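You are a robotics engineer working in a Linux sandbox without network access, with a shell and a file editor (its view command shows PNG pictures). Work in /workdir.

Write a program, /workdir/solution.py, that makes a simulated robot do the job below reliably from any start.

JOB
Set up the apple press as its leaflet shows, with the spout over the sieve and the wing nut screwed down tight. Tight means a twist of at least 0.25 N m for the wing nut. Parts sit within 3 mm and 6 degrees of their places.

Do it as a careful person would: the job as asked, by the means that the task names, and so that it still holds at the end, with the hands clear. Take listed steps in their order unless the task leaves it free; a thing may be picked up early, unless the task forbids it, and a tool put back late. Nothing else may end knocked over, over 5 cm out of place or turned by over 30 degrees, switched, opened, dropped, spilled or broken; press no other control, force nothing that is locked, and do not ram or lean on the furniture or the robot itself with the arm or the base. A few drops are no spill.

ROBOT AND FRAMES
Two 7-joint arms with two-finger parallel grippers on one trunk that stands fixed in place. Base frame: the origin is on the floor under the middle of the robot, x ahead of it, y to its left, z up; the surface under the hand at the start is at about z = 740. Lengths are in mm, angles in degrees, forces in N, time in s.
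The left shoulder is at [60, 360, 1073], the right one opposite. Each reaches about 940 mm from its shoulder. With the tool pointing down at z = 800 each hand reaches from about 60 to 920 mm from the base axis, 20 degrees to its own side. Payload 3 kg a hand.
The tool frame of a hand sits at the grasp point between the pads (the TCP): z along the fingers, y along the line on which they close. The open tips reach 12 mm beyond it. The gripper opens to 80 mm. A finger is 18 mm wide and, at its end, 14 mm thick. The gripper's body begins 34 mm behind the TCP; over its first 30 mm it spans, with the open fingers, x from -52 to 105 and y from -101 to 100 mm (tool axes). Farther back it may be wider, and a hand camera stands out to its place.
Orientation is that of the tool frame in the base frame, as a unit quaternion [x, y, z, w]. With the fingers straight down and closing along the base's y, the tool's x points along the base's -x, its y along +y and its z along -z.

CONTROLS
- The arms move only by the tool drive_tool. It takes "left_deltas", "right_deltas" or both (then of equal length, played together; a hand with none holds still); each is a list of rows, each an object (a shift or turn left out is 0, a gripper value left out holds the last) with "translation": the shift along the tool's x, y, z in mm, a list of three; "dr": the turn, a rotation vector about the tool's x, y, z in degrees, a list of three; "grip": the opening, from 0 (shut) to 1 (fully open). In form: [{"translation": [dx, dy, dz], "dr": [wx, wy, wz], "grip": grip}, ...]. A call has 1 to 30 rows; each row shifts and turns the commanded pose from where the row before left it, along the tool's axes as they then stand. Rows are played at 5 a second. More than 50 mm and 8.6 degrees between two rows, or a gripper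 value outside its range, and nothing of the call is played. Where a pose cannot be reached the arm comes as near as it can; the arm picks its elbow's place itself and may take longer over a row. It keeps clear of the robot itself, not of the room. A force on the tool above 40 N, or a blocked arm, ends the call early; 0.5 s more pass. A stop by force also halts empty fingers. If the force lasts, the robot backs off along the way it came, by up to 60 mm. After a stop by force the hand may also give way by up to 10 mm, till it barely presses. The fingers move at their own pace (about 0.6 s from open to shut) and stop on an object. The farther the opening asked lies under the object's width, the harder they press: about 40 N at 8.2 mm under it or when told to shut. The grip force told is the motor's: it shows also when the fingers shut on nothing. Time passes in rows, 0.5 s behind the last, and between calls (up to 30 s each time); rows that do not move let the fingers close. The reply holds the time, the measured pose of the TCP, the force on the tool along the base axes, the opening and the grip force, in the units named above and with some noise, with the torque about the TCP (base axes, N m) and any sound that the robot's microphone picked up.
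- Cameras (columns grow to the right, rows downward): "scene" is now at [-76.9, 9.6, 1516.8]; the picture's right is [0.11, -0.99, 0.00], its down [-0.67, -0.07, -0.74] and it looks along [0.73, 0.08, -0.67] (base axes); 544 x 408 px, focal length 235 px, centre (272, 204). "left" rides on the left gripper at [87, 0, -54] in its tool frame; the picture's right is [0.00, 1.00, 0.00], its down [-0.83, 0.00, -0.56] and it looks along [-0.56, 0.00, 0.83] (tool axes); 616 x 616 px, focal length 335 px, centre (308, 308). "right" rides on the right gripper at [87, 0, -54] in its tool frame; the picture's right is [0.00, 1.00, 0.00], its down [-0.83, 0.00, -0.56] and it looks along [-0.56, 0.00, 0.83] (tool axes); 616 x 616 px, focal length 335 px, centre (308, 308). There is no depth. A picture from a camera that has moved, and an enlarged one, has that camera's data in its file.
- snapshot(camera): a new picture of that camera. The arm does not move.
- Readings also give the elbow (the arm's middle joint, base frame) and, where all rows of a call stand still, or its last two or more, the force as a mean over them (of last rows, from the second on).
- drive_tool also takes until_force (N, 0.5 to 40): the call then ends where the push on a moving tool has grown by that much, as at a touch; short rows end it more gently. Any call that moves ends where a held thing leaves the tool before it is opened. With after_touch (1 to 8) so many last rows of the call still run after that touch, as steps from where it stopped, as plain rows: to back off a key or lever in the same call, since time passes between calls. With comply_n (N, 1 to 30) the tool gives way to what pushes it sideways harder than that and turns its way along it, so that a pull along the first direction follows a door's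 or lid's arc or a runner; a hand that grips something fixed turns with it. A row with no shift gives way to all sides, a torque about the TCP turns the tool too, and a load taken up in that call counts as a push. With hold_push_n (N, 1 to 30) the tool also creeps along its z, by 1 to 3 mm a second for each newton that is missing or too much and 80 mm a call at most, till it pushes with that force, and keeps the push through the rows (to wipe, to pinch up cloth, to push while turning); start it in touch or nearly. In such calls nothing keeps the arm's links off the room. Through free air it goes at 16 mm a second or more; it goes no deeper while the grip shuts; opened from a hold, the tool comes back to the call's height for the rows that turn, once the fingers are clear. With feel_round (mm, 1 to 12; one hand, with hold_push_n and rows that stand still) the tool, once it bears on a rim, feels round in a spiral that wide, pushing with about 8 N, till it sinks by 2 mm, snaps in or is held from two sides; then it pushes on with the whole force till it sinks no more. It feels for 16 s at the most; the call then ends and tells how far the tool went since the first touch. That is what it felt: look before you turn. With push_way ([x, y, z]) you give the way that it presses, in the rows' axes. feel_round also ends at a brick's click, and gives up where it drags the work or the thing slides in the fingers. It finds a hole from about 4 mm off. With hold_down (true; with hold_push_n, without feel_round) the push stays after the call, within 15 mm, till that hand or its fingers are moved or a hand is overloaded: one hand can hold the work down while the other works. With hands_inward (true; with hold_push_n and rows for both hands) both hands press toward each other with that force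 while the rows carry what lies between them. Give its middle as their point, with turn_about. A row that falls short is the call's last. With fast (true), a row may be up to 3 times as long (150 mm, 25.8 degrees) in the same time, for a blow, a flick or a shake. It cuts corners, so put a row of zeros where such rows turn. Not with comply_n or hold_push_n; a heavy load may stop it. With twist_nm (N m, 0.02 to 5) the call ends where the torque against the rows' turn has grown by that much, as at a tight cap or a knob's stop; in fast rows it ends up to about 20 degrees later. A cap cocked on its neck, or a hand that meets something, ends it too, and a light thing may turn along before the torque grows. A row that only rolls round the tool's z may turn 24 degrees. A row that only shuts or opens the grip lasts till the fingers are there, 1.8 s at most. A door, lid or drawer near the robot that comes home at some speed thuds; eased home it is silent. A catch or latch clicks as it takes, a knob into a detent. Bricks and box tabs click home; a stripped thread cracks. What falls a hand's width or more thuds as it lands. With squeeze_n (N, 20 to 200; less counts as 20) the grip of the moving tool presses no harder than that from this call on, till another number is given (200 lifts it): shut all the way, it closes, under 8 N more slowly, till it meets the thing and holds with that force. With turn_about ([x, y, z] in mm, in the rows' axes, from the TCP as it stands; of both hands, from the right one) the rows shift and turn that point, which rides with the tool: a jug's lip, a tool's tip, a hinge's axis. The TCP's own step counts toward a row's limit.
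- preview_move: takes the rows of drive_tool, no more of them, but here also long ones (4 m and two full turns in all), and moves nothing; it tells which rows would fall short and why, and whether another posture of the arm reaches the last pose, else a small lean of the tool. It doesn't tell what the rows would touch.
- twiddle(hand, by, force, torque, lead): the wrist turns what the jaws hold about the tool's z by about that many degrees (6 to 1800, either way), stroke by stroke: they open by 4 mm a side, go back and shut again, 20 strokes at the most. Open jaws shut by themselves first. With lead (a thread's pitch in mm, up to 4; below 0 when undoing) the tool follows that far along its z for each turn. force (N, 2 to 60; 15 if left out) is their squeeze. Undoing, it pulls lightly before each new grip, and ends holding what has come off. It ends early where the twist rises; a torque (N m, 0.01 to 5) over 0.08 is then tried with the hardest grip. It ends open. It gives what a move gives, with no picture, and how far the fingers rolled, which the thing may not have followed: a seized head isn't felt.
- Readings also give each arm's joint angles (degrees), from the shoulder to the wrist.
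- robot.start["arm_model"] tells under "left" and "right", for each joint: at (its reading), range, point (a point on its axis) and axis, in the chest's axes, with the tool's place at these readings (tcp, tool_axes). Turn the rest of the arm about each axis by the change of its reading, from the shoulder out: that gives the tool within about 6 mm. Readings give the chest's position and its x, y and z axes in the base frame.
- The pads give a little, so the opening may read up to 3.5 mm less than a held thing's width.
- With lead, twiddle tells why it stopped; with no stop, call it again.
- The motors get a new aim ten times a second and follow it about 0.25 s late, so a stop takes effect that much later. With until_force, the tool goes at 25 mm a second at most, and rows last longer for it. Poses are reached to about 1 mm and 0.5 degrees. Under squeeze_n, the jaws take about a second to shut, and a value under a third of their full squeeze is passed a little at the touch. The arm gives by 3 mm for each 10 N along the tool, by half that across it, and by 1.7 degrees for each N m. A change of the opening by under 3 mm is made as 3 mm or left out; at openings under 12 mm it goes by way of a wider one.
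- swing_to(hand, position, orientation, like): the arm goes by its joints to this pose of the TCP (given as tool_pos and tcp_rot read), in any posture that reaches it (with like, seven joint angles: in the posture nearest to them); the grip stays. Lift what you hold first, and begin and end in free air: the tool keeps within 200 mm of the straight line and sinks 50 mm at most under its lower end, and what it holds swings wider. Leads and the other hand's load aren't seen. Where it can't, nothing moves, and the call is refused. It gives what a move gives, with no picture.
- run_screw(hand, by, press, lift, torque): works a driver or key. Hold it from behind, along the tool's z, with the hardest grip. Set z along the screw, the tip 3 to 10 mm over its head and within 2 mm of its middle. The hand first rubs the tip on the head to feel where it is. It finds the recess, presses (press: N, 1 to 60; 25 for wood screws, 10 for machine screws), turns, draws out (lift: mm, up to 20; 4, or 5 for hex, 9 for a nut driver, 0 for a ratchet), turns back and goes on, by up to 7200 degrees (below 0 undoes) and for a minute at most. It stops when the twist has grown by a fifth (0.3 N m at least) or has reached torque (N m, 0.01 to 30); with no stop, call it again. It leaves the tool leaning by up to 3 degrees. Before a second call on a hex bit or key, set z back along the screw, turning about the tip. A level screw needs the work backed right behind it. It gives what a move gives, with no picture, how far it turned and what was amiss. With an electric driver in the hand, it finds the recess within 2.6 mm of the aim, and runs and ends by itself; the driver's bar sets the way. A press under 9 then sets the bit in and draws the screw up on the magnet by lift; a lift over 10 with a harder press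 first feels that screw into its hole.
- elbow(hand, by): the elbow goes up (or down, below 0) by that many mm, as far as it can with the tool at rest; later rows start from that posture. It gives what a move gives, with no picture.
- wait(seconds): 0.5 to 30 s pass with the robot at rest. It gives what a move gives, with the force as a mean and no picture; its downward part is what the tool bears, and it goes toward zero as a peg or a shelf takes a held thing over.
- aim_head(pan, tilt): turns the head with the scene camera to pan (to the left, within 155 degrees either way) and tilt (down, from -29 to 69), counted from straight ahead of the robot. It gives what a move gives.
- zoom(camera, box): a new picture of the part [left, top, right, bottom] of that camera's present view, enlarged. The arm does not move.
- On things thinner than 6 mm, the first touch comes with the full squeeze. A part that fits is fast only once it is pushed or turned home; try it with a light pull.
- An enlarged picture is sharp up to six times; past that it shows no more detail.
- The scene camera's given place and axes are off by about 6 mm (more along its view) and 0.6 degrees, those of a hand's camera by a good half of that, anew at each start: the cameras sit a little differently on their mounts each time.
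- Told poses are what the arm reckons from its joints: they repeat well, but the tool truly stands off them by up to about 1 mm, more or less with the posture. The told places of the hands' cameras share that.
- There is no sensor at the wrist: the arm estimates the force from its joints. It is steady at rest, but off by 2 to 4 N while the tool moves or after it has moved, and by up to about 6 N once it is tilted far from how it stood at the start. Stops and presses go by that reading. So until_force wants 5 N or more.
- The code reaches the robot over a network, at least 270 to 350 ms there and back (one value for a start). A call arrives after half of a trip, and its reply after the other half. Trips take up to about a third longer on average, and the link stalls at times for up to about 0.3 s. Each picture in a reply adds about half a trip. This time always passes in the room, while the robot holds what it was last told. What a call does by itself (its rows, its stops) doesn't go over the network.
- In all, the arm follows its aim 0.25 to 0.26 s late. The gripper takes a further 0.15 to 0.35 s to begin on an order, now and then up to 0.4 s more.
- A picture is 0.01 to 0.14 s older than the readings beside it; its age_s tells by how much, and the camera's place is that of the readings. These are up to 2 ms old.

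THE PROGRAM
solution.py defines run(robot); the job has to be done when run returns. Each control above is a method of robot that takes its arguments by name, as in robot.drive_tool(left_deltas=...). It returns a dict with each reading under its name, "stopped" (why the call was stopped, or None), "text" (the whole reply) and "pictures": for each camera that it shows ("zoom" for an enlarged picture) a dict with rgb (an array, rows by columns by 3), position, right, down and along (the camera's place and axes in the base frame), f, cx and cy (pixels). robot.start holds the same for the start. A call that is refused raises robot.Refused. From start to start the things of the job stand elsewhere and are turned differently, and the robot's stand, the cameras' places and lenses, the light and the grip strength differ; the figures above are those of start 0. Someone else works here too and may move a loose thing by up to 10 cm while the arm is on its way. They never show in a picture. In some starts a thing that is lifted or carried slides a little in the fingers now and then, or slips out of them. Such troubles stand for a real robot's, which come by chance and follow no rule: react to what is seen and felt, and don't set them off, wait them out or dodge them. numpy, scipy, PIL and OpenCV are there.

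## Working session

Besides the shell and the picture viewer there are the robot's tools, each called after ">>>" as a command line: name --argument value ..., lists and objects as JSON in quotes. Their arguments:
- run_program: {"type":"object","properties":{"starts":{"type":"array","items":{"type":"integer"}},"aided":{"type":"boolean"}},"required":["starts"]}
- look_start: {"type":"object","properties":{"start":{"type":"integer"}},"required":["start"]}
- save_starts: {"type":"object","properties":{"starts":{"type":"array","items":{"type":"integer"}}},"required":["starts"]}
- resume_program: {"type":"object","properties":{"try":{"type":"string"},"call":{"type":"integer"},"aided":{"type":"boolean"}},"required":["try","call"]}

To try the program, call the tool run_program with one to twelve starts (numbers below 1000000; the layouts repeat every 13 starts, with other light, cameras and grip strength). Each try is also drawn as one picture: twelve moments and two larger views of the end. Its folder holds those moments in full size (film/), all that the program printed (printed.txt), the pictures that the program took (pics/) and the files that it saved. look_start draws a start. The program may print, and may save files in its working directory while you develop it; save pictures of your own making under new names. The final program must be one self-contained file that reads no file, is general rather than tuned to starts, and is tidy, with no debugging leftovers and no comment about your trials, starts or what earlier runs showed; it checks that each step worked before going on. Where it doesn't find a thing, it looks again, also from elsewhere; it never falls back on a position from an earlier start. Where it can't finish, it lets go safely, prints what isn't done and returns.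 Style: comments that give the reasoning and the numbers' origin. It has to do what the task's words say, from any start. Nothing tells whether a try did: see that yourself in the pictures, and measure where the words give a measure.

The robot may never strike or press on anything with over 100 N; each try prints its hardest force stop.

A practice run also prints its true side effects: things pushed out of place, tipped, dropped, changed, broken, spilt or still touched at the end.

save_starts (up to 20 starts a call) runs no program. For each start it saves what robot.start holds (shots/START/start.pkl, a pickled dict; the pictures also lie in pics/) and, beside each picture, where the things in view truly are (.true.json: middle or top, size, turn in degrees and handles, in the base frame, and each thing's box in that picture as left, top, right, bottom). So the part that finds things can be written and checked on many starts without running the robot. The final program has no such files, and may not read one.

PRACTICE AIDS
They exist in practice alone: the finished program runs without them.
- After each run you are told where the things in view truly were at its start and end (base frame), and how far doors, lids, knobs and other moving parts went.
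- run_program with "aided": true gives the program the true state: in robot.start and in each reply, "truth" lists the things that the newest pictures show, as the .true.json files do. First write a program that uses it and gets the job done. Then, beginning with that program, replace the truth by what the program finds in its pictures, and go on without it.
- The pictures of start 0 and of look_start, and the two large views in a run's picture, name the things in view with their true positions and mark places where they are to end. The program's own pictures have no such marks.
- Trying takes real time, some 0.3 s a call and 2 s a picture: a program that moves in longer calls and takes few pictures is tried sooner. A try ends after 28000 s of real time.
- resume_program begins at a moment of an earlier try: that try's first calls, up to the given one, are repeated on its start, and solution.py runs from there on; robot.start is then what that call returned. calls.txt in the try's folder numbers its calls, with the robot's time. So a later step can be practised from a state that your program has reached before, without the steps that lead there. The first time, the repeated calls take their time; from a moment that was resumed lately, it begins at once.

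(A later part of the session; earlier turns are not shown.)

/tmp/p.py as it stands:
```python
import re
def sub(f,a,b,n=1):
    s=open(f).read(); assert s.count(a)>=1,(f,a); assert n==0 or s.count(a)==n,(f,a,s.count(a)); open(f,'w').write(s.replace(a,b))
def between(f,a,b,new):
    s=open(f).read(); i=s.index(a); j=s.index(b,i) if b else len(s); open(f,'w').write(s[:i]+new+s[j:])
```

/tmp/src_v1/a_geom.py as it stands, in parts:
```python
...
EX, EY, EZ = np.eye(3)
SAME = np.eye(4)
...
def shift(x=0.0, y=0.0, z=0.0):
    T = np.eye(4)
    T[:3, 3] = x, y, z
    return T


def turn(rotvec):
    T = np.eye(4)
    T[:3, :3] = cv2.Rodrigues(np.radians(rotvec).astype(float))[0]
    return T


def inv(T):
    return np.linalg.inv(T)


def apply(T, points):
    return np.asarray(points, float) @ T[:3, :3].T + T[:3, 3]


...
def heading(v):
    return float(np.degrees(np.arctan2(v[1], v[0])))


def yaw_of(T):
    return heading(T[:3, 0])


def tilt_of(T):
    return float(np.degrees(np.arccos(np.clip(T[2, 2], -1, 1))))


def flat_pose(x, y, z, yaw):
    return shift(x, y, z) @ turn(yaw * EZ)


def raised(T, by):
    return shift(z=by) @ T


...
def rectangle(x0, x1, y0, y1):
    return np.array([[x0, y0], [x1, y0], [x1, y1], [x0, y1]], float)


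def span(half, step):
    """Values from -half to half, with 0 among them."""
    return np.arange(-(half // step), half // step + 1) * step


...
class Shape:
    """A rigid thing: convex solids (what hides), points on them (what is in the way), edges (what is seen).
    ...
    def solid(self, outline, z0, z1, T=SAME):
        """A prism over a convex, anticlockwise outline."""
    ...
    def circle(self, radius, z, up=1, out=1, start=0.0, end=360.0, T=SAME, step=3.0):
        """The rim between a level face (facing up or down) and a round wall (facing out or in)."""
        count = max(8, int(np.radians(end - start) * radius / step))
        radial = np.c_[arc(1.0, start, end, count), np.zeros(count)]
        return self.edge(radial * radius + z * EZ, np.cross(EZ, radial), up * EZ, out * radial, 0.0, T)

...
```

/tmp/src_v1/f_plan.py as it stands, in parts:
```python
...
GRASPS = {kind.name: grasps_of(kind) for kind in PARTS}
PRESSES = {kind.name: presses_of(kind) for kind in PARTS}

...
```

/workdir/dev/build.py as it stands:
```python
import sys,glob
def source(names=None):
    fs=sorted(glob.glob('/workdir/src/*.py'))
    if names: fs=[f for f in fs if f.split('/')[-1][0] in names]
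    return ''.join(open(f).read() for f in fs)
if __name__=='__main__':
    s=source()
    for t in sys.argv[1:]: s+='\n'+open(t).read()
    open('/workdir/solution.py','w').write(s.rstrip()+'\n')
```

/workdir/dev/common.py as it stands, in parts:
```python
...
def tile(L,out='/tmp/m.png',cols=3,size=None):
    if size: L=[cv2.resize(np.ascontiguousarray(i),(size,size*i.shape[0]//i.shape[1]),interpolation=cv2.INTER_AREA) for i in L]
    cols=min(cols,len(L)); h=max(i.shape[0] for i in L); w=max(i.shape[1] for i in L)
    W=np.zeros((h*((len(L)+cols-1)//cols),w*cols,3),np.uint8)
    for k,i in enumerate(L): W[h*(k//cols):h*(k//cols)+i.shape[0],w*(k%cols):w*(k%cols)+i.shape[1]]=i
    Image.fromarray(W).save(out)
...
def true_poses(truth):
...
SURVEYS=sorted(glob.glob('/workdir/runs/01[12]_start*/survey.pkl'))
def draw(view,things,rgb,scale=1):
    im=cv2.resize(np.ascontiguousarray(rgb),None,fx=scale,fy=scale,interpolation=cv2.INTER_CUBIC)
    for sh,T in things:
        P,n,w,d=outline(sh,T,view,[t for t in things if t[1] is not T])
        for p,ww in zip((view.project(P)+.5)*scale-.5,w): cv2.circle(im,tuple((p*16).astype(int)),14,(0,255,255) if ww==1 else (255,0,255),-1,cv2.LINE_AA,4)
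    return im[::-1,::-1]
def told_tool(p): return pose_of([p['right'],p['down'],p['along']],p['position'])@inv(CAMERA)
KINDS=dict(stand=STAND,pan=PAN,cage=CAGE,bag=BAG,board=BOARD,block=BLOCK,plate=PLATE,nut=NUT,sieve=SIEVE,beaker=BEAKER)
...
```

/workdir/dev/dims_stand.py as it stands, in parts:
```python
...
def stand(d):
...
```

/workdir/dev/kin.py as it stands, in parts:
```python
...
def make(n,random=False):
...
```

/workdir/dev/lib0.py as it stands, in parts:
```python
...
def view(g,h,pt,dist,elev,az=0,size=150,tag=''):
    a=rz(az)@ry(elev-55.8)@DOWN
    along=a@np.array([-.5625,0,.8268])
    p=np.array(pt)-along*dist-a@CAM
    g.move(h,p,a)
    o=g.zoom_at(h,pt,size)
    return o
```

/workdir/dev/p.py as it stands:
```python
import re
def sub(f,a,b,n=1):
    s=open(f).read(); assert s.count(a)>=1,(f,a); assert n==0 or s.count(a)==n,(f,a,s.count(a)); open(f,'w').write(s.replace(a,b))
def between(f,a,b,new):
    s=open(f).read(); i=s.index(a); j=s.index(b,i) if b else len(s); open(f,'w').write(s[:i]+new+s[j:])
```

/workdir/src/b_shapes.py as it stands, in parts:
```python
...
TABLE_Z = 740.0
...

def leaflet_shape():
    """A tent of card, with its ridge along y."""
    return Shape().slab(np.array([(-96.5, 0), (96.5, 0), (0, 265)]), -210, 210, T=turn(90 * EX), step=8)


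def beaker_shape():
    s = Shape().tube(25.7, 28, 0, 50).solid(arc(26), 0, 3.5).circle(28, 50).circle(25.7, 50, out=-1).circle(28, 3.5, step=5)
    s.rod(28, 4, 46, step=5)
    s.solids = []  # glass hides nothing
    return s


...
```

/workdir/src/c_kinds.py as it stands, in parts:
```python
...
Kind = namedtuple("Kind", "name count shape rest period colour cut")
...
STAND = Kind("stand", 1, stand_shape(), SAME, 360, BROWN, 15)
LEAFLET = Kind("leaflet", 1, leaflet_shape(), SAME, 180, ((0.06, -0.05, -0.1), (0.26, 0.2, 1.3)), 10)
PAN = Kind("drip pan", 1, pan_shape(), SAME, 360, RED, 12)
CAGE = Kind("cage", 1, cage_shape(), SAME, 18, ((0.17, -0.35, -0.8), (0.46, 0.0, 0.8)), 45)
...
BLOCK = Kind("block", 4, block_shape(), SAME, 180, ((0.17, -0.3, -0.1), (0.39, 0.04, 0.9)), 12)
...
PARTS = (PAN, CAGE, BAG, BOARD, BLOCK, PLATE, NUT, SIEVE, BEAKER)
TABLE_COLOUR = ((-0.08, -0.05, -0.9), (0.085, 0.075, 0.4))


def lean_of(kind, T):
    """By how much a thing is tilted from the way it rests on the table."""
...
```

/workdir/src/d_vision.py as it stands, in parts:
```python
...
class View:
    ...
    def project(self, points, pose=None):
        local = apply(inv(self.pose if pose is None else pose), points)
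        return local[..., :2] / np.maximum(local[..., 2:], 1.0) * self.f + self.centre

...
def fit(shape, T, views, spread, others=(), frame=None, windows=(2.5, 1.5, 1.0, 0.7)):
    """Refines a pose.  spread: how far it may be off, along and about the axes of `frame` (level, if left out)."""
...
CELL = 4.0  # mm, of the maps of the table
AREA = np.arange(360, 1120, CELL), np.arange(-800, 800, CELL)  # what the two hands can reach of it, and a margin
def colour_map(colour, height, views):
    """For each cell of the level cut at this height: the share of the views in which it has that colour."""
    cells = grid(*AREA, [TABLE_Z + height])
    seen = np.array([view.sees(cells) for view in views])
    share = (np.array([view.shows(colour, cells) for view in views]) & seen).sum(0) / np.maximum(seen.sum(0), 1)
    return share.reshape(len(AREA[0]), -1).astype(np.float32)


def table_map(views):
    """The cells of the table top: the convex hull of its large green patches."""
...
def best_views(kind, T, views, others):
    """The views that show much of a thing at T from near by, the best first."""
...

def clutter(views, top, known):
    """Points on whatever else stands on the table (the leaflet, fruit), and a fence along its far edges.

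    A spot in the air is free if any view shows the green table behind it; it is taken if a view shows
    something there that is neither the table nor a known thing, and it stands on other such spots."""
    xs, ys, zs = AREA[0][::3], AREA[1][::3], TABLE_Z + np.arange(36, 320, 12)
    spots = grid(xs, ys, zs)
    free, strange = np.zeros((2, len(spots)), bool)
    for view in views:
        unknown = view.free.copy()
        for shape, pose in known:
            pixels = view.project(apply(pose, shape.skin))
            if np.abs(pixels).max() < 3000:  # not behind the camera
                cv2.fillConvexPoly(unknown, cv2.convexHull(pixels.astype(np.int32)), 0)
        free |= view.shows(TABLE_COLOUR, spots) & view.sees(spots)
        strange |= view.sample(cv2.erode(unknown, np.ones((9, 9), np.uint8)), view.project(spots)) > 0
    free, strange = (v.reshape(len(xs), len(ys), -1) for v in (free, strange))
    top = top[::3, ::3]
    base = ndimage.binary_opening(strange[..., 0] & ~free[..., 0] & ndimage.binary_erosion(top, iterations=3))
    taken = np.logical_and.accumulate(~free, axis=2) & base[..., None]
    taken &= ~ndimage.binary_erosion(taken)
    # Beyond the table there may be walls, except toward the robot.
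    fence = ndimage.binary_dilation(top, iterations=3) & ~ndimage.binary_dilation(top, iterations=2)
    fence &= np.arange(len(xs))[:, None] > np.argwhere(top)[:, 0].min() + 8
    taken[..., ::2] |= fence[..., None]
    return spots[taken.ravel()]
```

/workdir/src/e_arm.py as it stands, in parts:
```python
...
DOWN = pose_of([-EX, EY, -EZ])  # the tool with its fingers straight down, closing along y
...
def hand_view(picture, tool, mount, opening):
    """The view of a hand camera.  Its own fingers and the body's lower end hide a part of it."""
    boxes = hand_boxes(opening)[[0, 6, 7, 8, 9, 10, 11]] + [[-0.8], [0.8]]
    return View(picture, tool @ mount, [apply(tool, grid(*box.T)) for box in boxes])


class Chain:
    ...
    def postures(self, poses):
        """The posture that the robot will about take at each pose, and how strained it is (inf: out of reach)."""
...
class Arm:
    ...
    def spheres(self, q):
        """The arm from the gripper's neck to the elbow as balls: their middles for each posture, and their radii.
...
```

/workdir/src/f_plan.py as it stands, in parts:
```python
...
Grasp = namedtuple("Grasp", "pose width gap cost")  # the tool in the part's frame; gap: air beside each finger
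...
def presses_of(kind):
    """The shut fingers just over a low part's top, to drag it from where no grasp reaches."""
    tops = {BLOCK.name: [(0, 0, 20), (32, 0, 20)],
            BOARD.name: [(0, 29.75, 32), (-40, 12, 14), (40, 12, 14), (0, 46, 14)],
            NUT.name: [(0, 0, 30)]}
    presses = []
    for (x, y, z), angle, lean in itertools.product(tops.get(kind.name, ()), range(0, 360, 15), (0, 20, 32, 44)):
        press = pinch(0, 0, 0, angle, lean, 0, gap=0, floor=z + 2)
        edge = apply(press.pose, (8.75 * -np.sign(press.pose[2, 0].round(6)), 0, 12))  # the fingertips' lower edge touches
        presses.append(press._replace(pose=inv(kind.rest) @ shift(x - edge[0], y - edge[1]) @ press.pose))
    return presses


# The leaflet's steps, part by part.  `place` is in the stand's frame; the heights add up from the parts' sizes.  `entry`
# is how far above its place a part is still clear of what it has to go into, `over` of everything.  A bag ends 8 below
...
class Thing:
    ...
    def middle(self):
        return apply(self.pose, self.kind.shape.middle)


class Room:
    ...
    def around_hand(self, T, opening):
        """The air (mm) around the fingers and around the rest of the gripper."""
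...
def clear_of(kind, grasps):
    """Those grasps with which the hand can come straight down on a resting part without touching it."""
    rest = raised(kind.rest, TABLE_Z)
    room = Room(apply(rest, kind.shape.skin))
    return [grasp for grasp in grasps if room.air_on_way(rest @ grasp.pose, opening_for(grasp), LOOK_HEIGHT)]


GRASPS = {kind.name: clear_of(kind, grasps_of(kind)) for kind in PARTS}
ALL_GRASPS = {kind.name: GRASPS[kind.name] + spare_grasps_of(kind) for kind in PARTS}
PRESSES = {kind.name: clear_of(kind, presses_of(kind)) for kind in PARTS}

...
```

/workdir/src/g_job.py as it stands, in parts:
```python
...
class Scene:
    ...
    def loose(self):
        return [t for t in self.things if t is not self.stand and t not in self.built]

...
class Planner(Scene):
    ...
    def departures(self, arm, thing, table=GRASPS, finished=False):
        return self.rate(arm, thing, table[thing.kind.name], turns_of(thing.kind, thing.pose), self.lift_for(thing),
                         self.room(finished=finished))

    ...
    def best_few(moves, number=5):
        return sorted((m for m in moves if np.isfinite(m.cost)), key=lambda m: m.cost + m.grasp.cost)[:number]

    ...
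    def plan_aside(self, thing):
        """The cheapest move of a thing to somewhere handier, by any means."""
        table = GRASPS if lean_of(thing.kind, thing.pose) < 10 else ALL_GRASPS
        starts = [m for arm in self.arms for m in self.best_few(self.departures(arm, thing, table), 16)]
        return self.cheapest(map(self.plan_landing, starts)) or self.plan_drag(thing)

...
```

View /workdir/runs/021_start5/film.png

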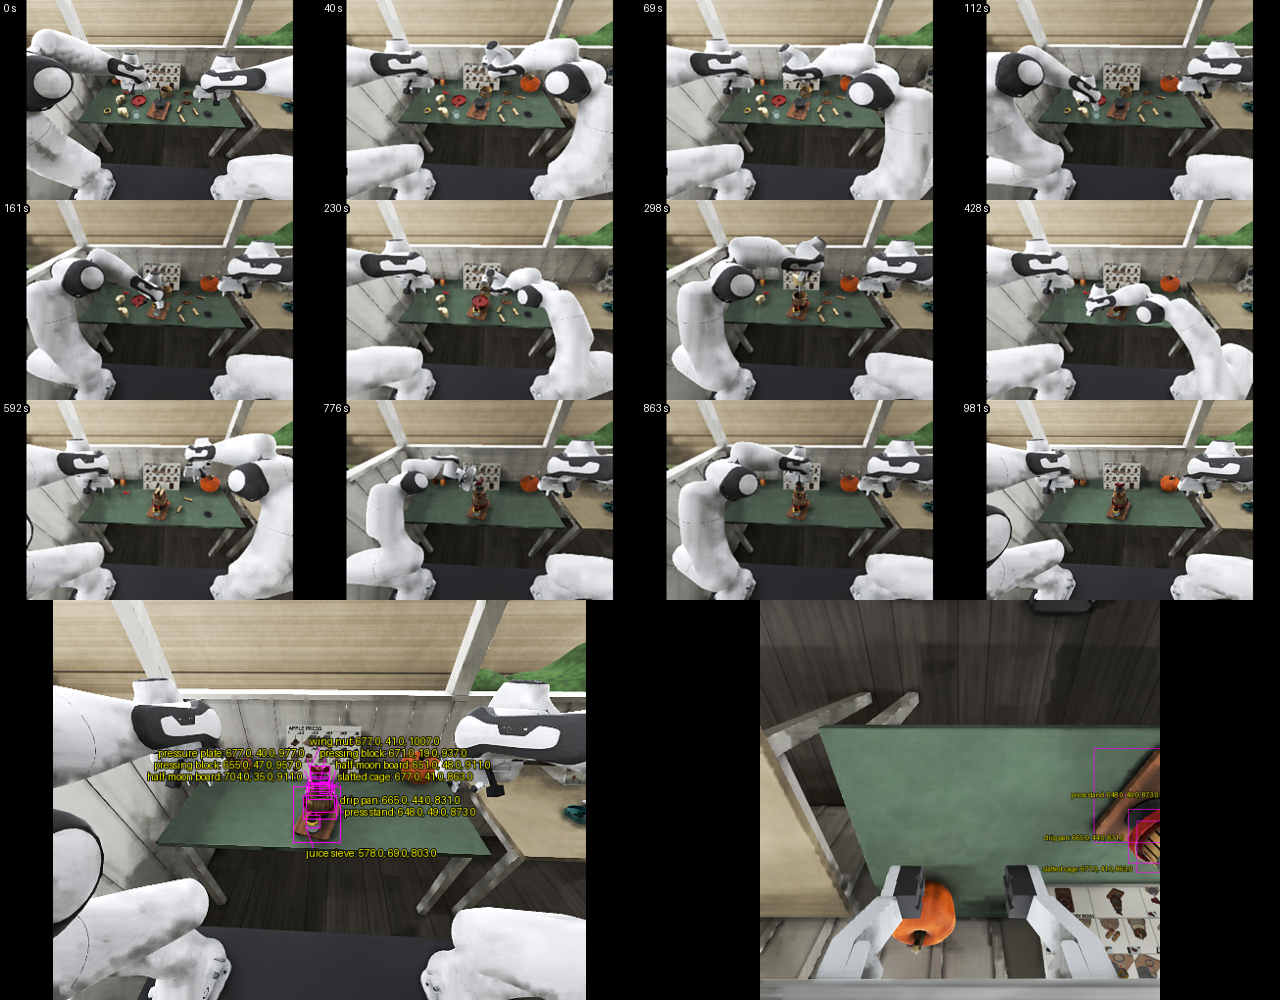

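```bash
cd /workdir; cat dev/t_det.py dev/t_plan.py; ls /tmp/*.py /tmp/*.pkl 2>/dev/null; python3 - <<'E'
import pickle
c=pickle.load(open('/tmp/cal.pkl','rb')); print(type(c), list(c.items())[:1] if isinstance(c,dict) else c[:1])
E
```

```text
exec(open('/workdir/dev/common.py').read())
CAL=pickle.load(open('/tmp/cal.pkl','rb'))
for f in SURVEYS[int(sys.argv[1])::int(sys.argv[2])]:
    truth,log,start=pickle.load(open(f,'rb')); tp=true_poses(truth)
    L=[e for e in log if e['tag'] in('survey','stand')]
    views=[hand_view(e['pic'],shift(*CAL[f,e['side']][2])@told_tool(e['pic']),CAL[f,e['side']][0],80) for e in L]
    views=[v for v,e in zip(views,L) if e['tag']=='survey']
    known=[(STAND.shape,CAL[f,'left'][1])]; t=time.time(); s=''; top=table_map(views)
    for kind in PARTS:
        r=detect(kind,views,top,known,kind.count); known+=[(kind.shape,T) for T in r]
        e=np.array([perr(kind,T,tp) for T in r]).reshape(-1,3); sc=np.r_[DBG[-1][1],0,0,0,0,0]
        bad=len(r)<kind.count or np.abs(e).max()>2.5
        s+=f" {kind.name.split()[-1]} {sc[kind.count-1]:.2f}/{sc[kind.count]:.2f}"+(f" !!{e.round(1).tolist()}" if bad else '')
    print(f[-13:-11],s,round(time.time()-t,1),flush=True)
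exec(open('/workdir/dev/common.py').read())
CAL=pickle.load(open('/tmp/cal.pkl','rb'))
class R: pass
IM=[]
for f in SURVEYS[int(sys.argv[1])::int(sys.argv[2])]:
    truth,log,start=pickle.load(open(f,'rb')); tp=true_poses(truth)
    r=R(); r.start=start; link=Link(r); arms=[Arm(link,s) for s in('left','right')]
    L=[e for e in log if e['tag'] in('survey','stand')]
    views=[hand_view(e['pic'],shift(*CAL[f,e['side']][2])@told_tool(e['pic']),CAL[f,e['side']][0],80) for e in L]
    top=table_map(views); things=[Thing(KINDS[n],T) for n,T in tp]; t0=time.time()
    cl=clutter(views,top,[(t.kind.shape,t.pose) for t in things]); tc=time.time()-t0
    pickle.dump((top,cl),open(f[:-4]+'_clutter.pkl','wb'))
    im=np.dstack([top*60]*3).astype(np.uint8).copy()
    for p in cl[np.argsort(cl[:,2])]: cv2.circle(im,(int((p[1]+800)/4),int((p[0]-360)/4)),2,(255,int((p[2]-740)*.8),0),-1)
    for t in things:
        for p in apply(t.pose,t.kind.shape.skin): im[int((p[0]-360)/4),int((p[1]+800)/4)]=(0,200,255)
    IM.append(im[::-1,::-1])
    S=[t for t in things if t.kind is STAND][0].pose; s=''
    def room(w=None): return Room(np.vstack([cl]+[apply(t.pose,t.kind.shape.skin) for t in things if t is not w]))
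    for st in STEPS:
        places=list(st.places)
        while places:
            opts=[]; rm=room(); cand=[t for t in things if t.kind is st.kind and not t.placed]; G=GRASPS[st.kind.name]; gc=np.array([g.cost for g in G])
            for a in arms:
                pk=[rate_grasps(a,st.kind,t.pose,LOOK_HEIGHT,rm) for t in cand]
                pl=[rate_grasps(a,st.kind,raised(S@P,st.drop),st.over-st.drop,rm) for P in places]
                for (t,x),(k,y) in itertools.product(zip(cand,pk),enumerate(pl)):
                    c=x[0]+y[0]+gc; i=c.argmin(); opts.append((c[i],t,k,a,i,x,y))
            c,t,k,a,i,x,y=min(opts,key=lambda o:o[0])
            if np.isinf(c): s+=f" {st.kind.name.split()[-1]}:NONE(pick {min((o[5][0]+gc).min() for o in opts):.1f} place {min((o[6][0]+gc).min() for o in opts):.1f})"
            else:
                A=raised(x[1][i]@G[i].pose,40); B=raised(y[1][i]@G[i].pose,st.over-st.drop)
                w=find_route(a,A,a.chain.postures(A[None])[0][0,6],B,G[i].width,room(t),apply(inv(G[i].pose),st.kind.shape.skin[::4]))
                s+=f" {st.kind.name.split()[-1][:4]}:{a.side[0]}{i}/{c:.1f}/{len(w) if w else 'NOROUTE'}"
            t.placed=True; t.pose=S@places.pop(k)
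    print(f[-13:-11],s,round(tc,1),round(time.time()-t0),flush=True)
tile(IM,f'/tmp/m{sys.argv[1]}.png',cols=4)
/tmp/cal.pkl
/tmp/e.py
/tmp/p.py
/tmp/t.py
/tmp/tail.py
<class 'dict'> [(('/workdir/runs/011_start0/survey.pkl', 'left'), (array([[ 3.48348735e-03, -8.28375518e-01, -5.60162357e-01,
         8.86298594e+01],
       [ 9.99968283e-01,  6.89770234e-03, -3.98190072e-03,
         1.81454434e+00],
       [ 7.16234227e-03, -5.60130719e-01,  8.28373273e-01,
        -5.31615877e+01],
       [ 0.00000000e+00,  0.00000000e+00,  0.00000000e+00,
         1.00000000e+00]]), array([[ 9.99775990e-01, -2.11653154e-02,  0.00000000e+00,
         6.87218020e+02],
       [ 2.11653154e-02,  9.99775990e-01,  0.00000000e+00,
         2.68309676e+01],
       [ 0.00000000e+00,  0.00000000e+00,  1.00000000e+00,
         7.39999903e+02],
       [ 0.00000000e+00,  0.00000000e+00,  0.00000000e+00,
         1.00000000e+00]]), array([-0.13699956, -0.27248982,  0.08623624])))]
```

```bash
cd /workdir; cat > /tmp/t.py <<'E'
exec(open('/workdir/dev/common.py').read())
CAL=pickle.load(open('/tmp/cal.pkl','rb'))
def find_leaflet(views,top):
    patch=ndimage.binary_opening(colour_map(LEAFLET.colour,LEAFLET.cut,views)>0.6,np.ones((3,3)))
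    # front foot: white behind, table in front
    green=colour_map(TABLE_COLOUR,0,views); white=colour_map(LEAFLET.colour,0,views)
    best=(0,None)
    for yaw in span(20,2):
        K=np.zeros((2,131,131),np.float32)
        for k,(x0,x1) in enumerate(((2,24),(-24,-2))):
            c=apply(turn(yaw*EZ),np.c_[rectangle(x0,x1,-210,210),np.zeros(4)])
            cv2.fillConvexPoly(K[k],np.rint(c[:,1::-1]/CELL+65).astype(np.int32),1)
        K/=K.sum((1,2),keepdims=True)
        s=cv2.filter2D(white-green,-1,K[0]-K[1],borderType=cv2.BORDER_CONSTANT)+cv2.filter2D(white,-1,K[0],borderType=cv2.BORDER_CONSTANT)
        i,j=np.unravel_index(s.argmax(),s.shape)
        if s[i,j]>best[0]: best=(s[i,j],flat_pose(AREA[0][i],AREA[1][j],TABLE_Z,yaw)@shift(96.5))
    return best
IM=[]
for f in SURVEYS:
    truth,log,start=pickle.load(open(f,'rb')); tp=true_poses(truth)
    L=[e for e in log if e['tag'] in('survey',)]
    views=[hand_view(e['pic'],shift(*CAL[f,e['side']][2])@told_tool(e['pic']),CAL[f,e['side']][0],80) for e in L]
    t=time.time(); top=table_map(views); s,T=find_leaflet(views,top)
    good=best_views(LEAFLET,T,views,[])[:4]
    X,share=fit(LEAFLET.shape,T,good,(10,20,.05,.01,.01,3),windows=(15,10,6,4,3,2))
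    tr=[(t_['centre'],t_['yaw'],t_['size']) for t_ in truth if 'leaflet' in t_['name']]
    print(f[-13:-11],round(s,2),T[:2,3],yaw_of(T),'|',X[:2,3],round(yaw_of(X),1),round(share,2),tr,round(time.time()-t,1))
    k=views.index(good[0]); IM.append(draw(good[0],[(LEAFLET.shape,X)],L[k]['pic']['rgb']))
tile(IM,cols=5,size=380)
E
OMP_NUM_THREADS=1 python3 /tmp/t.py
```

```text
t0 2.55 [1036.44  111.37] 2.0 | [1036.95  111.61] 2.7 0.57 [] 0.5
t1 2.59 [1000.44  123.37] 2.0 | [1000.74  121.4 ] 2.2 0.43 [([1000.0, 121.0, 873.0], -88.0, [420.0, 193.0, 265.0])] 0.5
t3 2.49 [1052.44   79.37] 2.0 | [1055.69   78.3 ] 2.6 0.31 [] 0.5
10 2.59 [1008.5  -12. ] 0.0 | [1008.05  -11.43] -0.6 0.5 [([1007.0, -11.0, 873.0], -91.0, [420.0, 193.0, 265.0])] 0.5
12 2.67 [1000.5  -60. ] 0.0 | [1002.07  -59.81] -0.2 0.56 [([1001.0, -58.0, 873.0], -90.0, [420.0, 193.0, 265.0])] 0.5
15 2.59 [1004.44  -36.63] 2.0 | [1005.16  -38.27] 1.4 0.59 [] 0.5
20 2.55 [1004.44  -31.37] -2.0 | [1002.98  -35.73] -2.0 0.57 [] 0.5
22 2.58 [1008.44   72.63] -2.0 | [1009.23   73.85] -2.5 0.58 [] 0.5
24 2.48 [983.97 106.09] 6.000000000000001 | [985.21 101.53] 4.9 0.49 [] 0.5
31 2.12 [1064.5   40. ] 0.0 | [1065.17   37.05] -0.2 0.49 [] 0.5
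t4 2.42 [999.03  52.76] 10.0 | [999.08  52.48] 9.4 0.53 [] 0.5
t6 2.53 [968.44 -24.63] 2.0 | [968.92 -23.56] 1.6 0.51 [] 0.5
t8 2.43 [1060.5   36. ] 0.0 | [1061.78   36.6 ] -0.0 0.48 [] 0.5
```

```bash
cd /workdir; cat > /tmp/e.py <<'E'
import sys; sys.path.insert(0,'/workdir/dev')
from p import *
D='/workdir/src/d_vision.py'
sub(D,'''def clutter(views, top, known):
    """Points on whatever else stands on the table (the leaflet, fruit), and a fence along its far edges.
''','''def find_leaflet(views):
    """The leaflet's pose, or None.  It faces the robot, so its foot is a line with white behind and green in front."""
    white, green = colour_map(LEAFLET_COLOUR, 0, views), colour_map(TABLE_COLOUR, 0, views)
    found = []
    for yaw in span(30, 2):
        behind, before = strips = np.zeros((2, 131, 131), np.float32)
        for strip, (x0, x1) in zip(strips, ((2, 24), (-24, -2))):
            corners = rectangle(x0, x1, -210, 210) @ turn(-yaw * EZ)[:2, :2]
            cv2.fillConvexPoly(strip, np.rint(corners[:, ::-1] / CELL + 65).astype(np.int32), 1)
            strip /= strip.sum()
        score = sum(cv2.filter2D(colour, -1, weights, borderType=cv2.BORDER_CONSTANT)
                    for colour, weights in ((white, 2 * behind - before), (green, before - behind)))
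        i, j = np.unravel_index(score.argmax(), score.shape)
        found.append((score[i, j], flat_pose(AREA[0][i], AREA[1][j], TABLE_Z, yaw) @ shift(96.5)))
    score, pose = max(found, key=lambda entry: entry[0])
    return pose if score > 1.8 else None  # a perfect foot scores 3


def clutter(views, top, known):
    """Points on whatever else stands on the table (the leaflet, fruit), and a fence along its far edges.
''')
sub(D,'''    xs, ys, zs = AREA[0][::3], AREA[1][::3], TABLE_Z + np.arange(36, 320, 12)
''','''    leaflet = [(LEAFLET_SHAPE, pose) for pose in [find_leaflet(views)] if pose is not None]
    xs, ys, zs = AREA[0][::3], AREA[1][::3], TABLE_Z + np.arange(36, 320, 12)
''')
sub(D,'''        for shape, pose in known:
            pixels = view.project(apply(pose, shape.skin))''','''        for shape, pose in known + leaflet:
            pixels = view.project(apply(pose, shape.skin))''')
sub(D,"    return spots[taken.ravel()]\n","    return np.vstack([spots[taken.ravel()]] + [apply(pose, shape.skin) for shape, pose in leaflet])\n")
C='/workdir/src/c_kinds.py'
sub(C,'''LEAFLET = Kind("leaflet", 1, leaflet_shape(), SAME, 180, ((0.06, -0.05, -0.1), (0.26, 0.2, 1.3)), 10)\n''','')
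sub(C,'''TABLE_COLOUR = ((-0.08, -0.05, -0.9), (0.085, 0.075, 0.4))\n''','''TABLE_COLOUR = ((-0.08, -0.05, -0.9), (0.085, 0.075, 0.4))
LEAFLET_COLOUR = ((0.06, -0.05, -0.1), (0.26, 0.2, 1.3))
LEAFLET_SHAPE = Shape().solid(np.array([(-96.5, 0), (96.5, 0), (0, 265)]), -210, 210, turn(90 * EX))  # a tent of card\n''')
between('/workdir/src/b_shapes.py','def leaflet_shape','def beaker_shape','')
E
python3 /tmp/e.py; cat > dev/t_clutter.py <<'E'
exec(open('/workdir/dev/common.py').read())
CAL=pickle.load(open('/tmp/cal.pkl','rb'))
IM=[]
for f in SURVEYS:
    truth,log,start=pickle.load(open(f,'rb')); tp=true_poses(truth)
    L=[e for e in log if e['tag'] in('survey',)]
    views=[hand_view(e['pic'],shift(*CAL[f,e['side']][2])@told_tool(e['pic']),CAL[f,e['side']][0],80) for e in L]
    top=table_map(views); things=[Thing(KINDS[n],T) for n,T in tp]; t0=time.time()
    cl=clutter(views,top,[(t.kind.shape,t.pose) for t in things]); tc=time.time()-t0
    pickle.dump((top,cl),open(f[:-4]+'_clutter.pkl','wb'))
    im=np.dstack([top*60]*3).astype(np.uint8).copy()
    for p in cl[np.argsort(cl[:,2])]: cv2.circle(im,(int((p[1]+800)/4),int((p[0]-360)/4)),2,(255,int((p[2]-740)*.8),0),-1)
    for t in things:
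        for p in apply(t.pose,t.kind.shape.skin): im[int((p[0]-360)/4),int((p[1]+800)/4)]=(0,200,255)
    im=im[::-1,::-1].copy(); cv2.putText(im,'L%d'%(int(f.split('start')[1].split('/')[0])%13),(3,185),0,.5,(255,255,255)); IM.append(im); print(round(tc,1),len(cl),end='; ')
tile(IM,cols=4)
E
cp /tmp/cal.pkl dev/cal.pkl; OMP_NUM_THREADS=1 python3 dev/t_clutter.py
```

```text
0.6 8973; 0.6 8689; 0.6 8763; 0.5 9309; 0.6 9362; 0.6 9364; 0.6 9271; 0.6 9234; 0.6 8641; 0.6 9040; 0.6 8822; 0.7 8874; 0.6 9071; 
```

View /tmp/m.png

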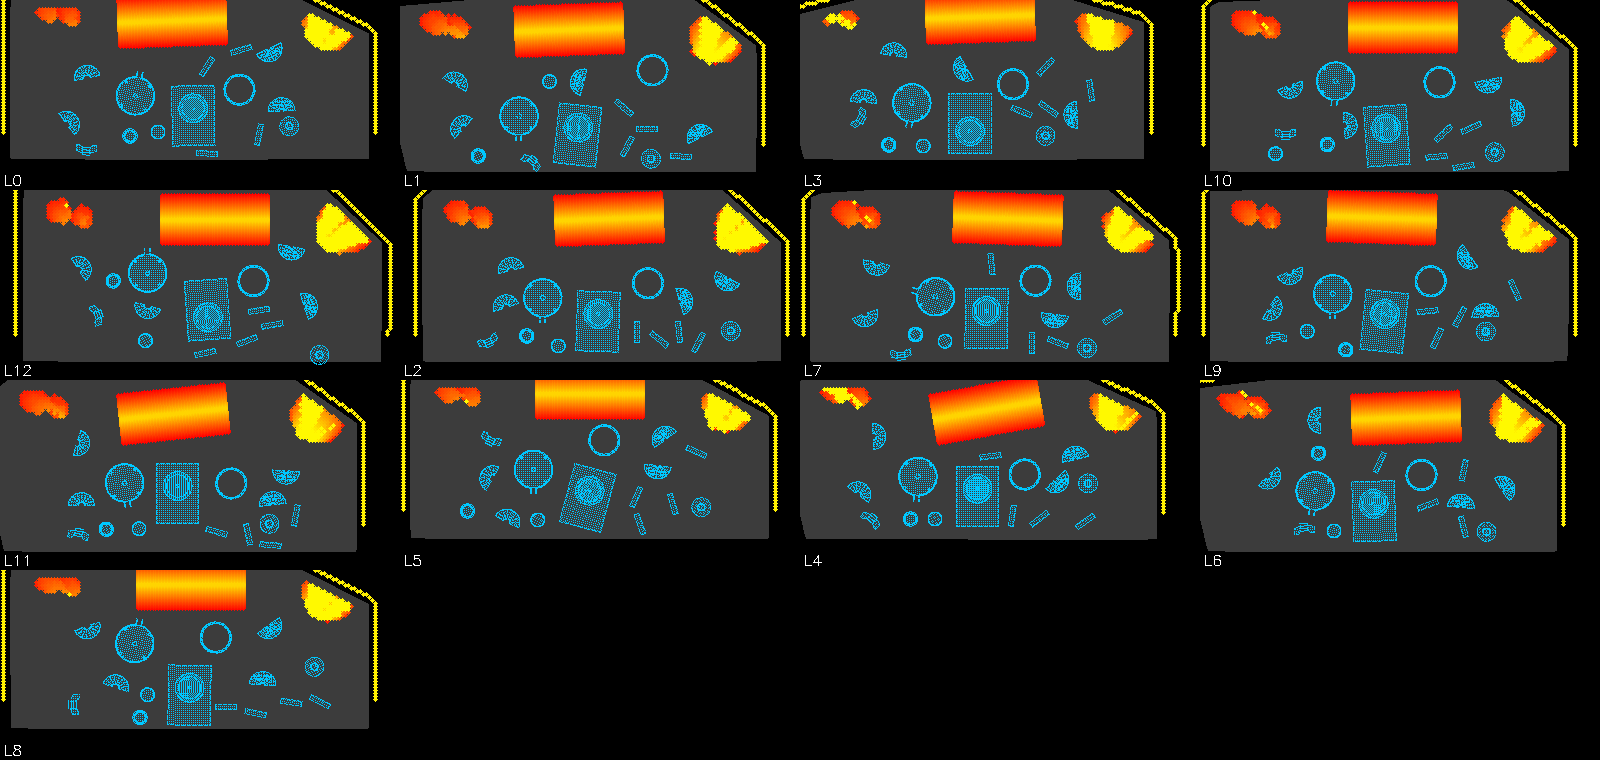

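```bash
cd /workdir; export OMP_NUM_THREADS=1; (timeout 560 python3 dev/kin.py 0 7 > /tmp/k0.txt 2>&1 &) ; timeout 560 python3 dev/kin.py 7 13 > /tmp/k1.txt 2>&1; sleep 5; cat /tmp/k0.txt /tmp/k1.txt
```

```text
0 L0 FAIL [853. -28.] d860 r-55 45s rows 933 aside-pan@2:l0.8/0.0 aside-board@7:r2.2/0.5 drag-block@10:r2.8/0.5 {'11 no hand can get at a block.': 4}
1 L1 ok 38s rows 961 {'7 the left hand has no free way.': 1}
2 L3 ok 39s rows 913 aside-bag@5:l4.3/3.2 
3 L10 ok 34s rows 1009 aside-pan@2:l0.8/0.1 aside-bag@5:l5.1/3.2 
4 L12 ok 38s rows 954 aside-pan@2:l3.4/0.1 
7 L9 ok 35s rows 994 aside-board@7:r1.2/0.2 
8 L11 ok 30s rows 974 aside-bag@5:l1.9/0.3 
9 L5 ok 42s rows 1041 aside-cage@2:r1.1/0.5 aside-board@7:r2.1/0.5 aside-nut@13:l2.2/0.2 
10 L4 ok 37s rows 940 drag-block@11:r3.1/0.5 
11 L6 ok 31s rows 906 drag-block@2:l21.9/0.3 drag-block@2:l2.3/0.3 
12 L8 ok 34s rows 1011 aside-pan@2:l3.4/2.0 
```

```bash
cd /workdir; sleep 20; cat /tmp/k0.txt | tail -2; cat > /tmp/t.py <<'E'
import sys; sys.argv=['x']; __name__='x'
exec(open('/workdir/dev/kin.py').read())
job=make(0)
b=[t for t in job.things if t.kind is BLOCK and t.middle[0]>800 and t.middle[1]>-100][0]
print(b.middle,yaw_of(b.pose),job.stand.pose[:3,3])
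def show(tag,**k):
    for a in job.arms:
        for nm,tab in(('G',GRASPS),('P',PRESSES)):
            ms=job.best_few(job.departures(a,b,tab,**k),4)
            print(tag,a.side,nm,[(round(m.cost,1),round(tilt_of(m.grasp.pose@DOWN)),round(heading((m.source@m.grasp.pose)[:3,2])),round(yaw_of(m.source@m.grasp.pose))) for m in ms])
show('now'); show('fin',finished=True)
print(job.plan_aside(b))
for t in job.loose():
    if t is not b: t.pose=None
show('bare'); show('barefin',finished=True)
E
OMP_NUM_THREADS=1 python3 /tmp/t.py
```

```text
4 L12 ok 38s rows 954 aside-pan@2:l3.4/0.1 
5 L2 ok 34s rows 897 
[853. -28. 750.] -32.0 [687.    27.52 740.  ]
now left G []
now left P []
now right G []
now right P []
fin left G []
fin left P []
fin right G []
fin right P []
None
bare left G []
bare left P []
bare right G []
bare right P [(np.float64(2.2), 44, 73, 73), (np.float64(2.2), 44, 73, 73)]
barefin left G []
barefin left P []
barefin right G []
barefin right P []
```

```bash
cd /workdir; cat > /tmp/e.py <<'E'
import sys; sys.path.insert(0,'/workdir/dev')
from p import *
F='/workdir/src/f_plan.py'
between(F,'    presses = []\n',"# The leaflet's steps, part by part",'''    leans = [(0, 0), *itertools.product((20, 32, 44), (0, -30, 30)), *itertools.product((20, 32), (-60, 60)), (20, 90), (20, -90)]
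    presses = []
    for top, angle, (lean, roll) in itertools.product(tops.get(kind.name, ()), range(0, 360, 15), leans):
        T = turn(angle * EZ) @ turn(lean * EY) @ DOWN @ turn(roll * EZ)
        lowest = np.r_[-np.sign(T[2, :2].round(6)) * (8.75, 14), 12]  # the fingertips' face, edge or corner that touches
        T[:3, 3] = top + 2 * EZ - apply(T, lowest)
        presses.append(Grasp(inv(kind.rest) @ T, 0, 0, (lean / 60) ** 2 + abs(roll) / 60))
    return presses


''')
sub(F,'PRESSES = {kind.name: clear_of(kind, presses_of(kind)) for kind in PARTS}','PRESSES = {kind.name: presses_of(kind) for kind in PARTS}')
E
python3 /tmp/e.py; sed -i 's/round(m.cost,1),/round(float(m.cost),1),round(m.grasp.cost,1),/' /tmp/t.py; time OMP_NUM_THREADS=1 python3 /tmp/t.py; cat /tmp/k0.txt | tail -1
```

```text
[853. -28. 750.] -32.0 [687.    27.52 740.  ]
now left G []
now left P []
now right G []
now right P [(3.7, 0.8, 32, 73, 107), (4.2, 0.8, 32, 58, 92), (4.2, 0.8, 32, 58, 92)]
fin left G []
fin left P []
fin right G []
fin right P []
None
bare left G []
bare left P []
bare right G []
bare right P [(2.2, 0.5, 44, 73, 73), (2.2, 0.5, 44, 73, 73), (2.9, 0.8, 32, 73, 107), (2.7, 1.3, 32, 58, -6)]
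barefin left G []
barefin left P []
barefin right G []
barefin right P []
6 L7 ok 35s rows 1072 drag-block@2:l4.9/0.5 aside-block@11:l3.5/0.1 
real	0m10.136s
user	0m9.790s
sys	0m0.309s
```

```bash
cd /workdir; cat > /tmp/t.py <<'E'
import sys; sys.argv=['x']; __name__='x'
exec(open('/workdir/dev/kin.py').read())
job=make(0)
b=[t for t in job.things if t.kind is BLOCK and t.middle[0]>800 and t.middle[1]>-100][0]
for t in job.loose():
    if t is not b: t.pose=None
room=job.room(finished=True); a=job.arms[1]
for lean in (20,26,32,38,44,50):
  for roll in (0,30,-30):
    s=''
    for h in (15,30,45,60,75,90):
        T=turn((h+180)*EZ)@turn(-lean*EY)@turn(180*EZ)@DOWN@turn(roll*EZ) if False else turn(h*EZ)@turn(-lean*EY)@DOWN@turn(roll*EZ)
        lowest = np.r_[-np.sign(T[2, :2].round(6)) * (8.75, 14), 12]
        T[:3,3]=apply(b.pose,(-32,0,22))-apply(T,lowest)
        q,st=a.chain.postures(np.array([T,raised(T,90)])); m,r=a.spheres(q); air=room.tree.query(m)[0]-r
        s+=f" |{heading(T[:3,2]):3.0f} st{st.max():4.1f} arm{air.min():4.0f}#{air.min(0).argmin():<2d} h{min(room.around_hand(raised(T,z),0)[1] for z in (0,30,60,90)):3.0f}"
    print(lean,f'{roll:3d}',s)
E
OMP_NUM_THREADS=1 python3 /tmp/t.py
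```

```text
20   0  | 15 st 0.7 arm -53#6  h  0 | 30 st 0.7 arm -54#6  h  0 | 45 st 0.8 arm -55#6  h  0 | 60 st 1.4 arm -49#6  h  0 | 75 st inf arm -39#6  h  0 | 90 st inf arm -24#6  h  0
20  30  | 15 st 1.1 arm -50#6  h  0 | 30 st 0.9 arm -54#6  h  0 | 45 st 1.0 arm -55#6  h  0 | 60 st 1.3 arm -55#6  h  0 | 75 st inf arm -43#6  h  0 | 90 st inf arm -28#6  h  0
20 -30  | 15 st 0.9 arm -56#6  h  0 | 30 st 1.0 arm -57#6  h  0 | 45 st 1.5 arm -50#6  h  0 | 60 st inf arm -47#6  h  0 | 75 st inf arm -37#6  h  0 | 90 st inf arm -26#6  h 11
26   0  | 15 st 0.3 arm -46#6  h  0 | 30 st 0.2 arm -50#6  h  0 | 45 st 0.3 arm -53#6  h  0 | 60 st 0.6 arm -42#6  h  0 | 75 st 1.6 arm -31#6  h  0 | 90 st inf arm -12#6  h  0
26  30  | 15 st 0.4 arm -48#6  h  0 | 30 st 0.3 arm -54#6  h  0 | 45 st 0.4 arm -55#6  h  0 | 60 st 0.5 arm -51#6  h  0 | 75 st 1.1 arm -36#6  h  0 | 90 st inf arm -18#6  h  0
26 -30  | 15 st 0.3 arm -48#6  h  0 | 30 st 0.4 arm -46#6  h  0 | 45 st 0.5 arm -51#6  h  0 | 60 st 1.1 arm -40#6  h  0 | 75 st inf arm -29#6  h  0 | 90 st inf arm -11#6  h 14
32   0  | 15 st 0.2 arm -38#6  h  0 | 30 st 0.1 arm -44#6  h  0 | 45 st 0.2 arm -45#6  h  0 | 60 st 0.3 arm -36#6  h  0 | 75 st 0.9 arm -20#6  h  0 | 90 st inf arm   6#6  h  0
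32  30  | 15 st 0.2 arm -45#6  h  0 | 30 st 0.2 arm -45#6  h  0 | 45 st 0.2 arm -49#6  h  0 | 60 st 0.3 arm -43#6  h  0 | 75 st 0.7 arm -26#6  h  0 | 90 st inf arm  -5#6  h  0
32 -30  | 15 st 0.2 arm -41#6  h  0 | 30 st 0.2 arm -44#6  h  0 | 45 st 0.3 arm -45#6  h  0 | 60 st 0.6 arm -32#6  h  0 | 75 st 1.7 arm -20#6  h  0 | 90 st inf arm  -1#6  h 17
38   0  | 15 st 0.1 arm -30#0  h  0 | 30 st 0.1 arm -35#6  h  0 | 45 st 0.2 arm -36#6  h  0 | 60 st 0.3 arm -28#6  h  0 | 75 st 0.7 arm  -8#6  h  0 | 90 st inf arm  14#6  h  0
38  30  | 15 st 0.2 arm -35#0  h  0 | 30 st 0.1 arm -38#6  h  0 | 45 st 0.2 arm -42#6  h  0 | 60 st 0.2 arm -35#6  h  0 | 75 st 0.5 arm -13#6  h  0 | 90 st inf arm   9#6  h  0
38 -30  | 15 st 0.1 arm -25#6  h  0 | 30 st 0.1 arm -40#6  h  0 | 45 st 0.2 arm -39#6  h  0 | 60 st 0.4 arm -25#6  h  0 | 75 st 1.1 arm  -8#6  h  0 | 90 st inf arm  15#6  h 16
44   0  | 15 st 0.3 arm -34#0  h -4 | 30 st 0.3 arm -24#6  h -4 | 45 st 0.2 arm -32#6  h -4 | 60 st 0.3 arm -18#6  h -4 | 75 st 0.6 arm   7#6  h -4 | 90 st inf arm  33#6  h -4
44  30  | 15 st 0.3 arm -40#0  h  0 | 30 st 0.3 arm -28#6  h  0 | 45 st 0.2 arm -38#6  h  0 | 60 st 0.2 arm -27#6  h  0 | 75 st 0.4 arm   1#6  h  0 | 90 st 1.9 arm  26#6  h  0
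44 -30  | 15 st 0.3 arm -26#0  h  0 | 30 st 0.3 arm -29#6  h  0 | 45 st 0.2 arm -33#6  h  0 | 60 st 0.4 arm -16#6  h  0 | 75 st 0.9 arm   6#6  h  0 | 90 st inf arm  34#6  h  5
50   0  | 15 st 0.7 arm -36#0  h-16 | 30 st 0.7 arm -25#6  h-16 | 45 st 0.5 arm -31#6  h-16 | 60 st 0.4 arm  -5#6  h-16 | 75 st 0.6 arm  23#6  h-16 | 90 st inf arm  51#6  h-16
50  30  | 15 st 0.6 arm -43#0  h -6 | 30 st 0.6 arm -26#6  h -6 | 45 st 0.5 arm -32#6  h -6 | 60 st 0.3 arm -12#6  h -6 | 75 st 0.4 arm  18#6  h -6 | 90 st 1.9 arm  44#6  h -6
50 -30  | 15 st 0.6 arm -28#0  h -6 | 30 st 0.6 arm -26#6  h -6 | 45 st 0.5 arm -29#6  h -6 | 60 st 0.4 arm  -5#6  h -6 | 75 st 0.8 arm  23#6  h -6 | 90 st inf arm  50#6  h -6
```

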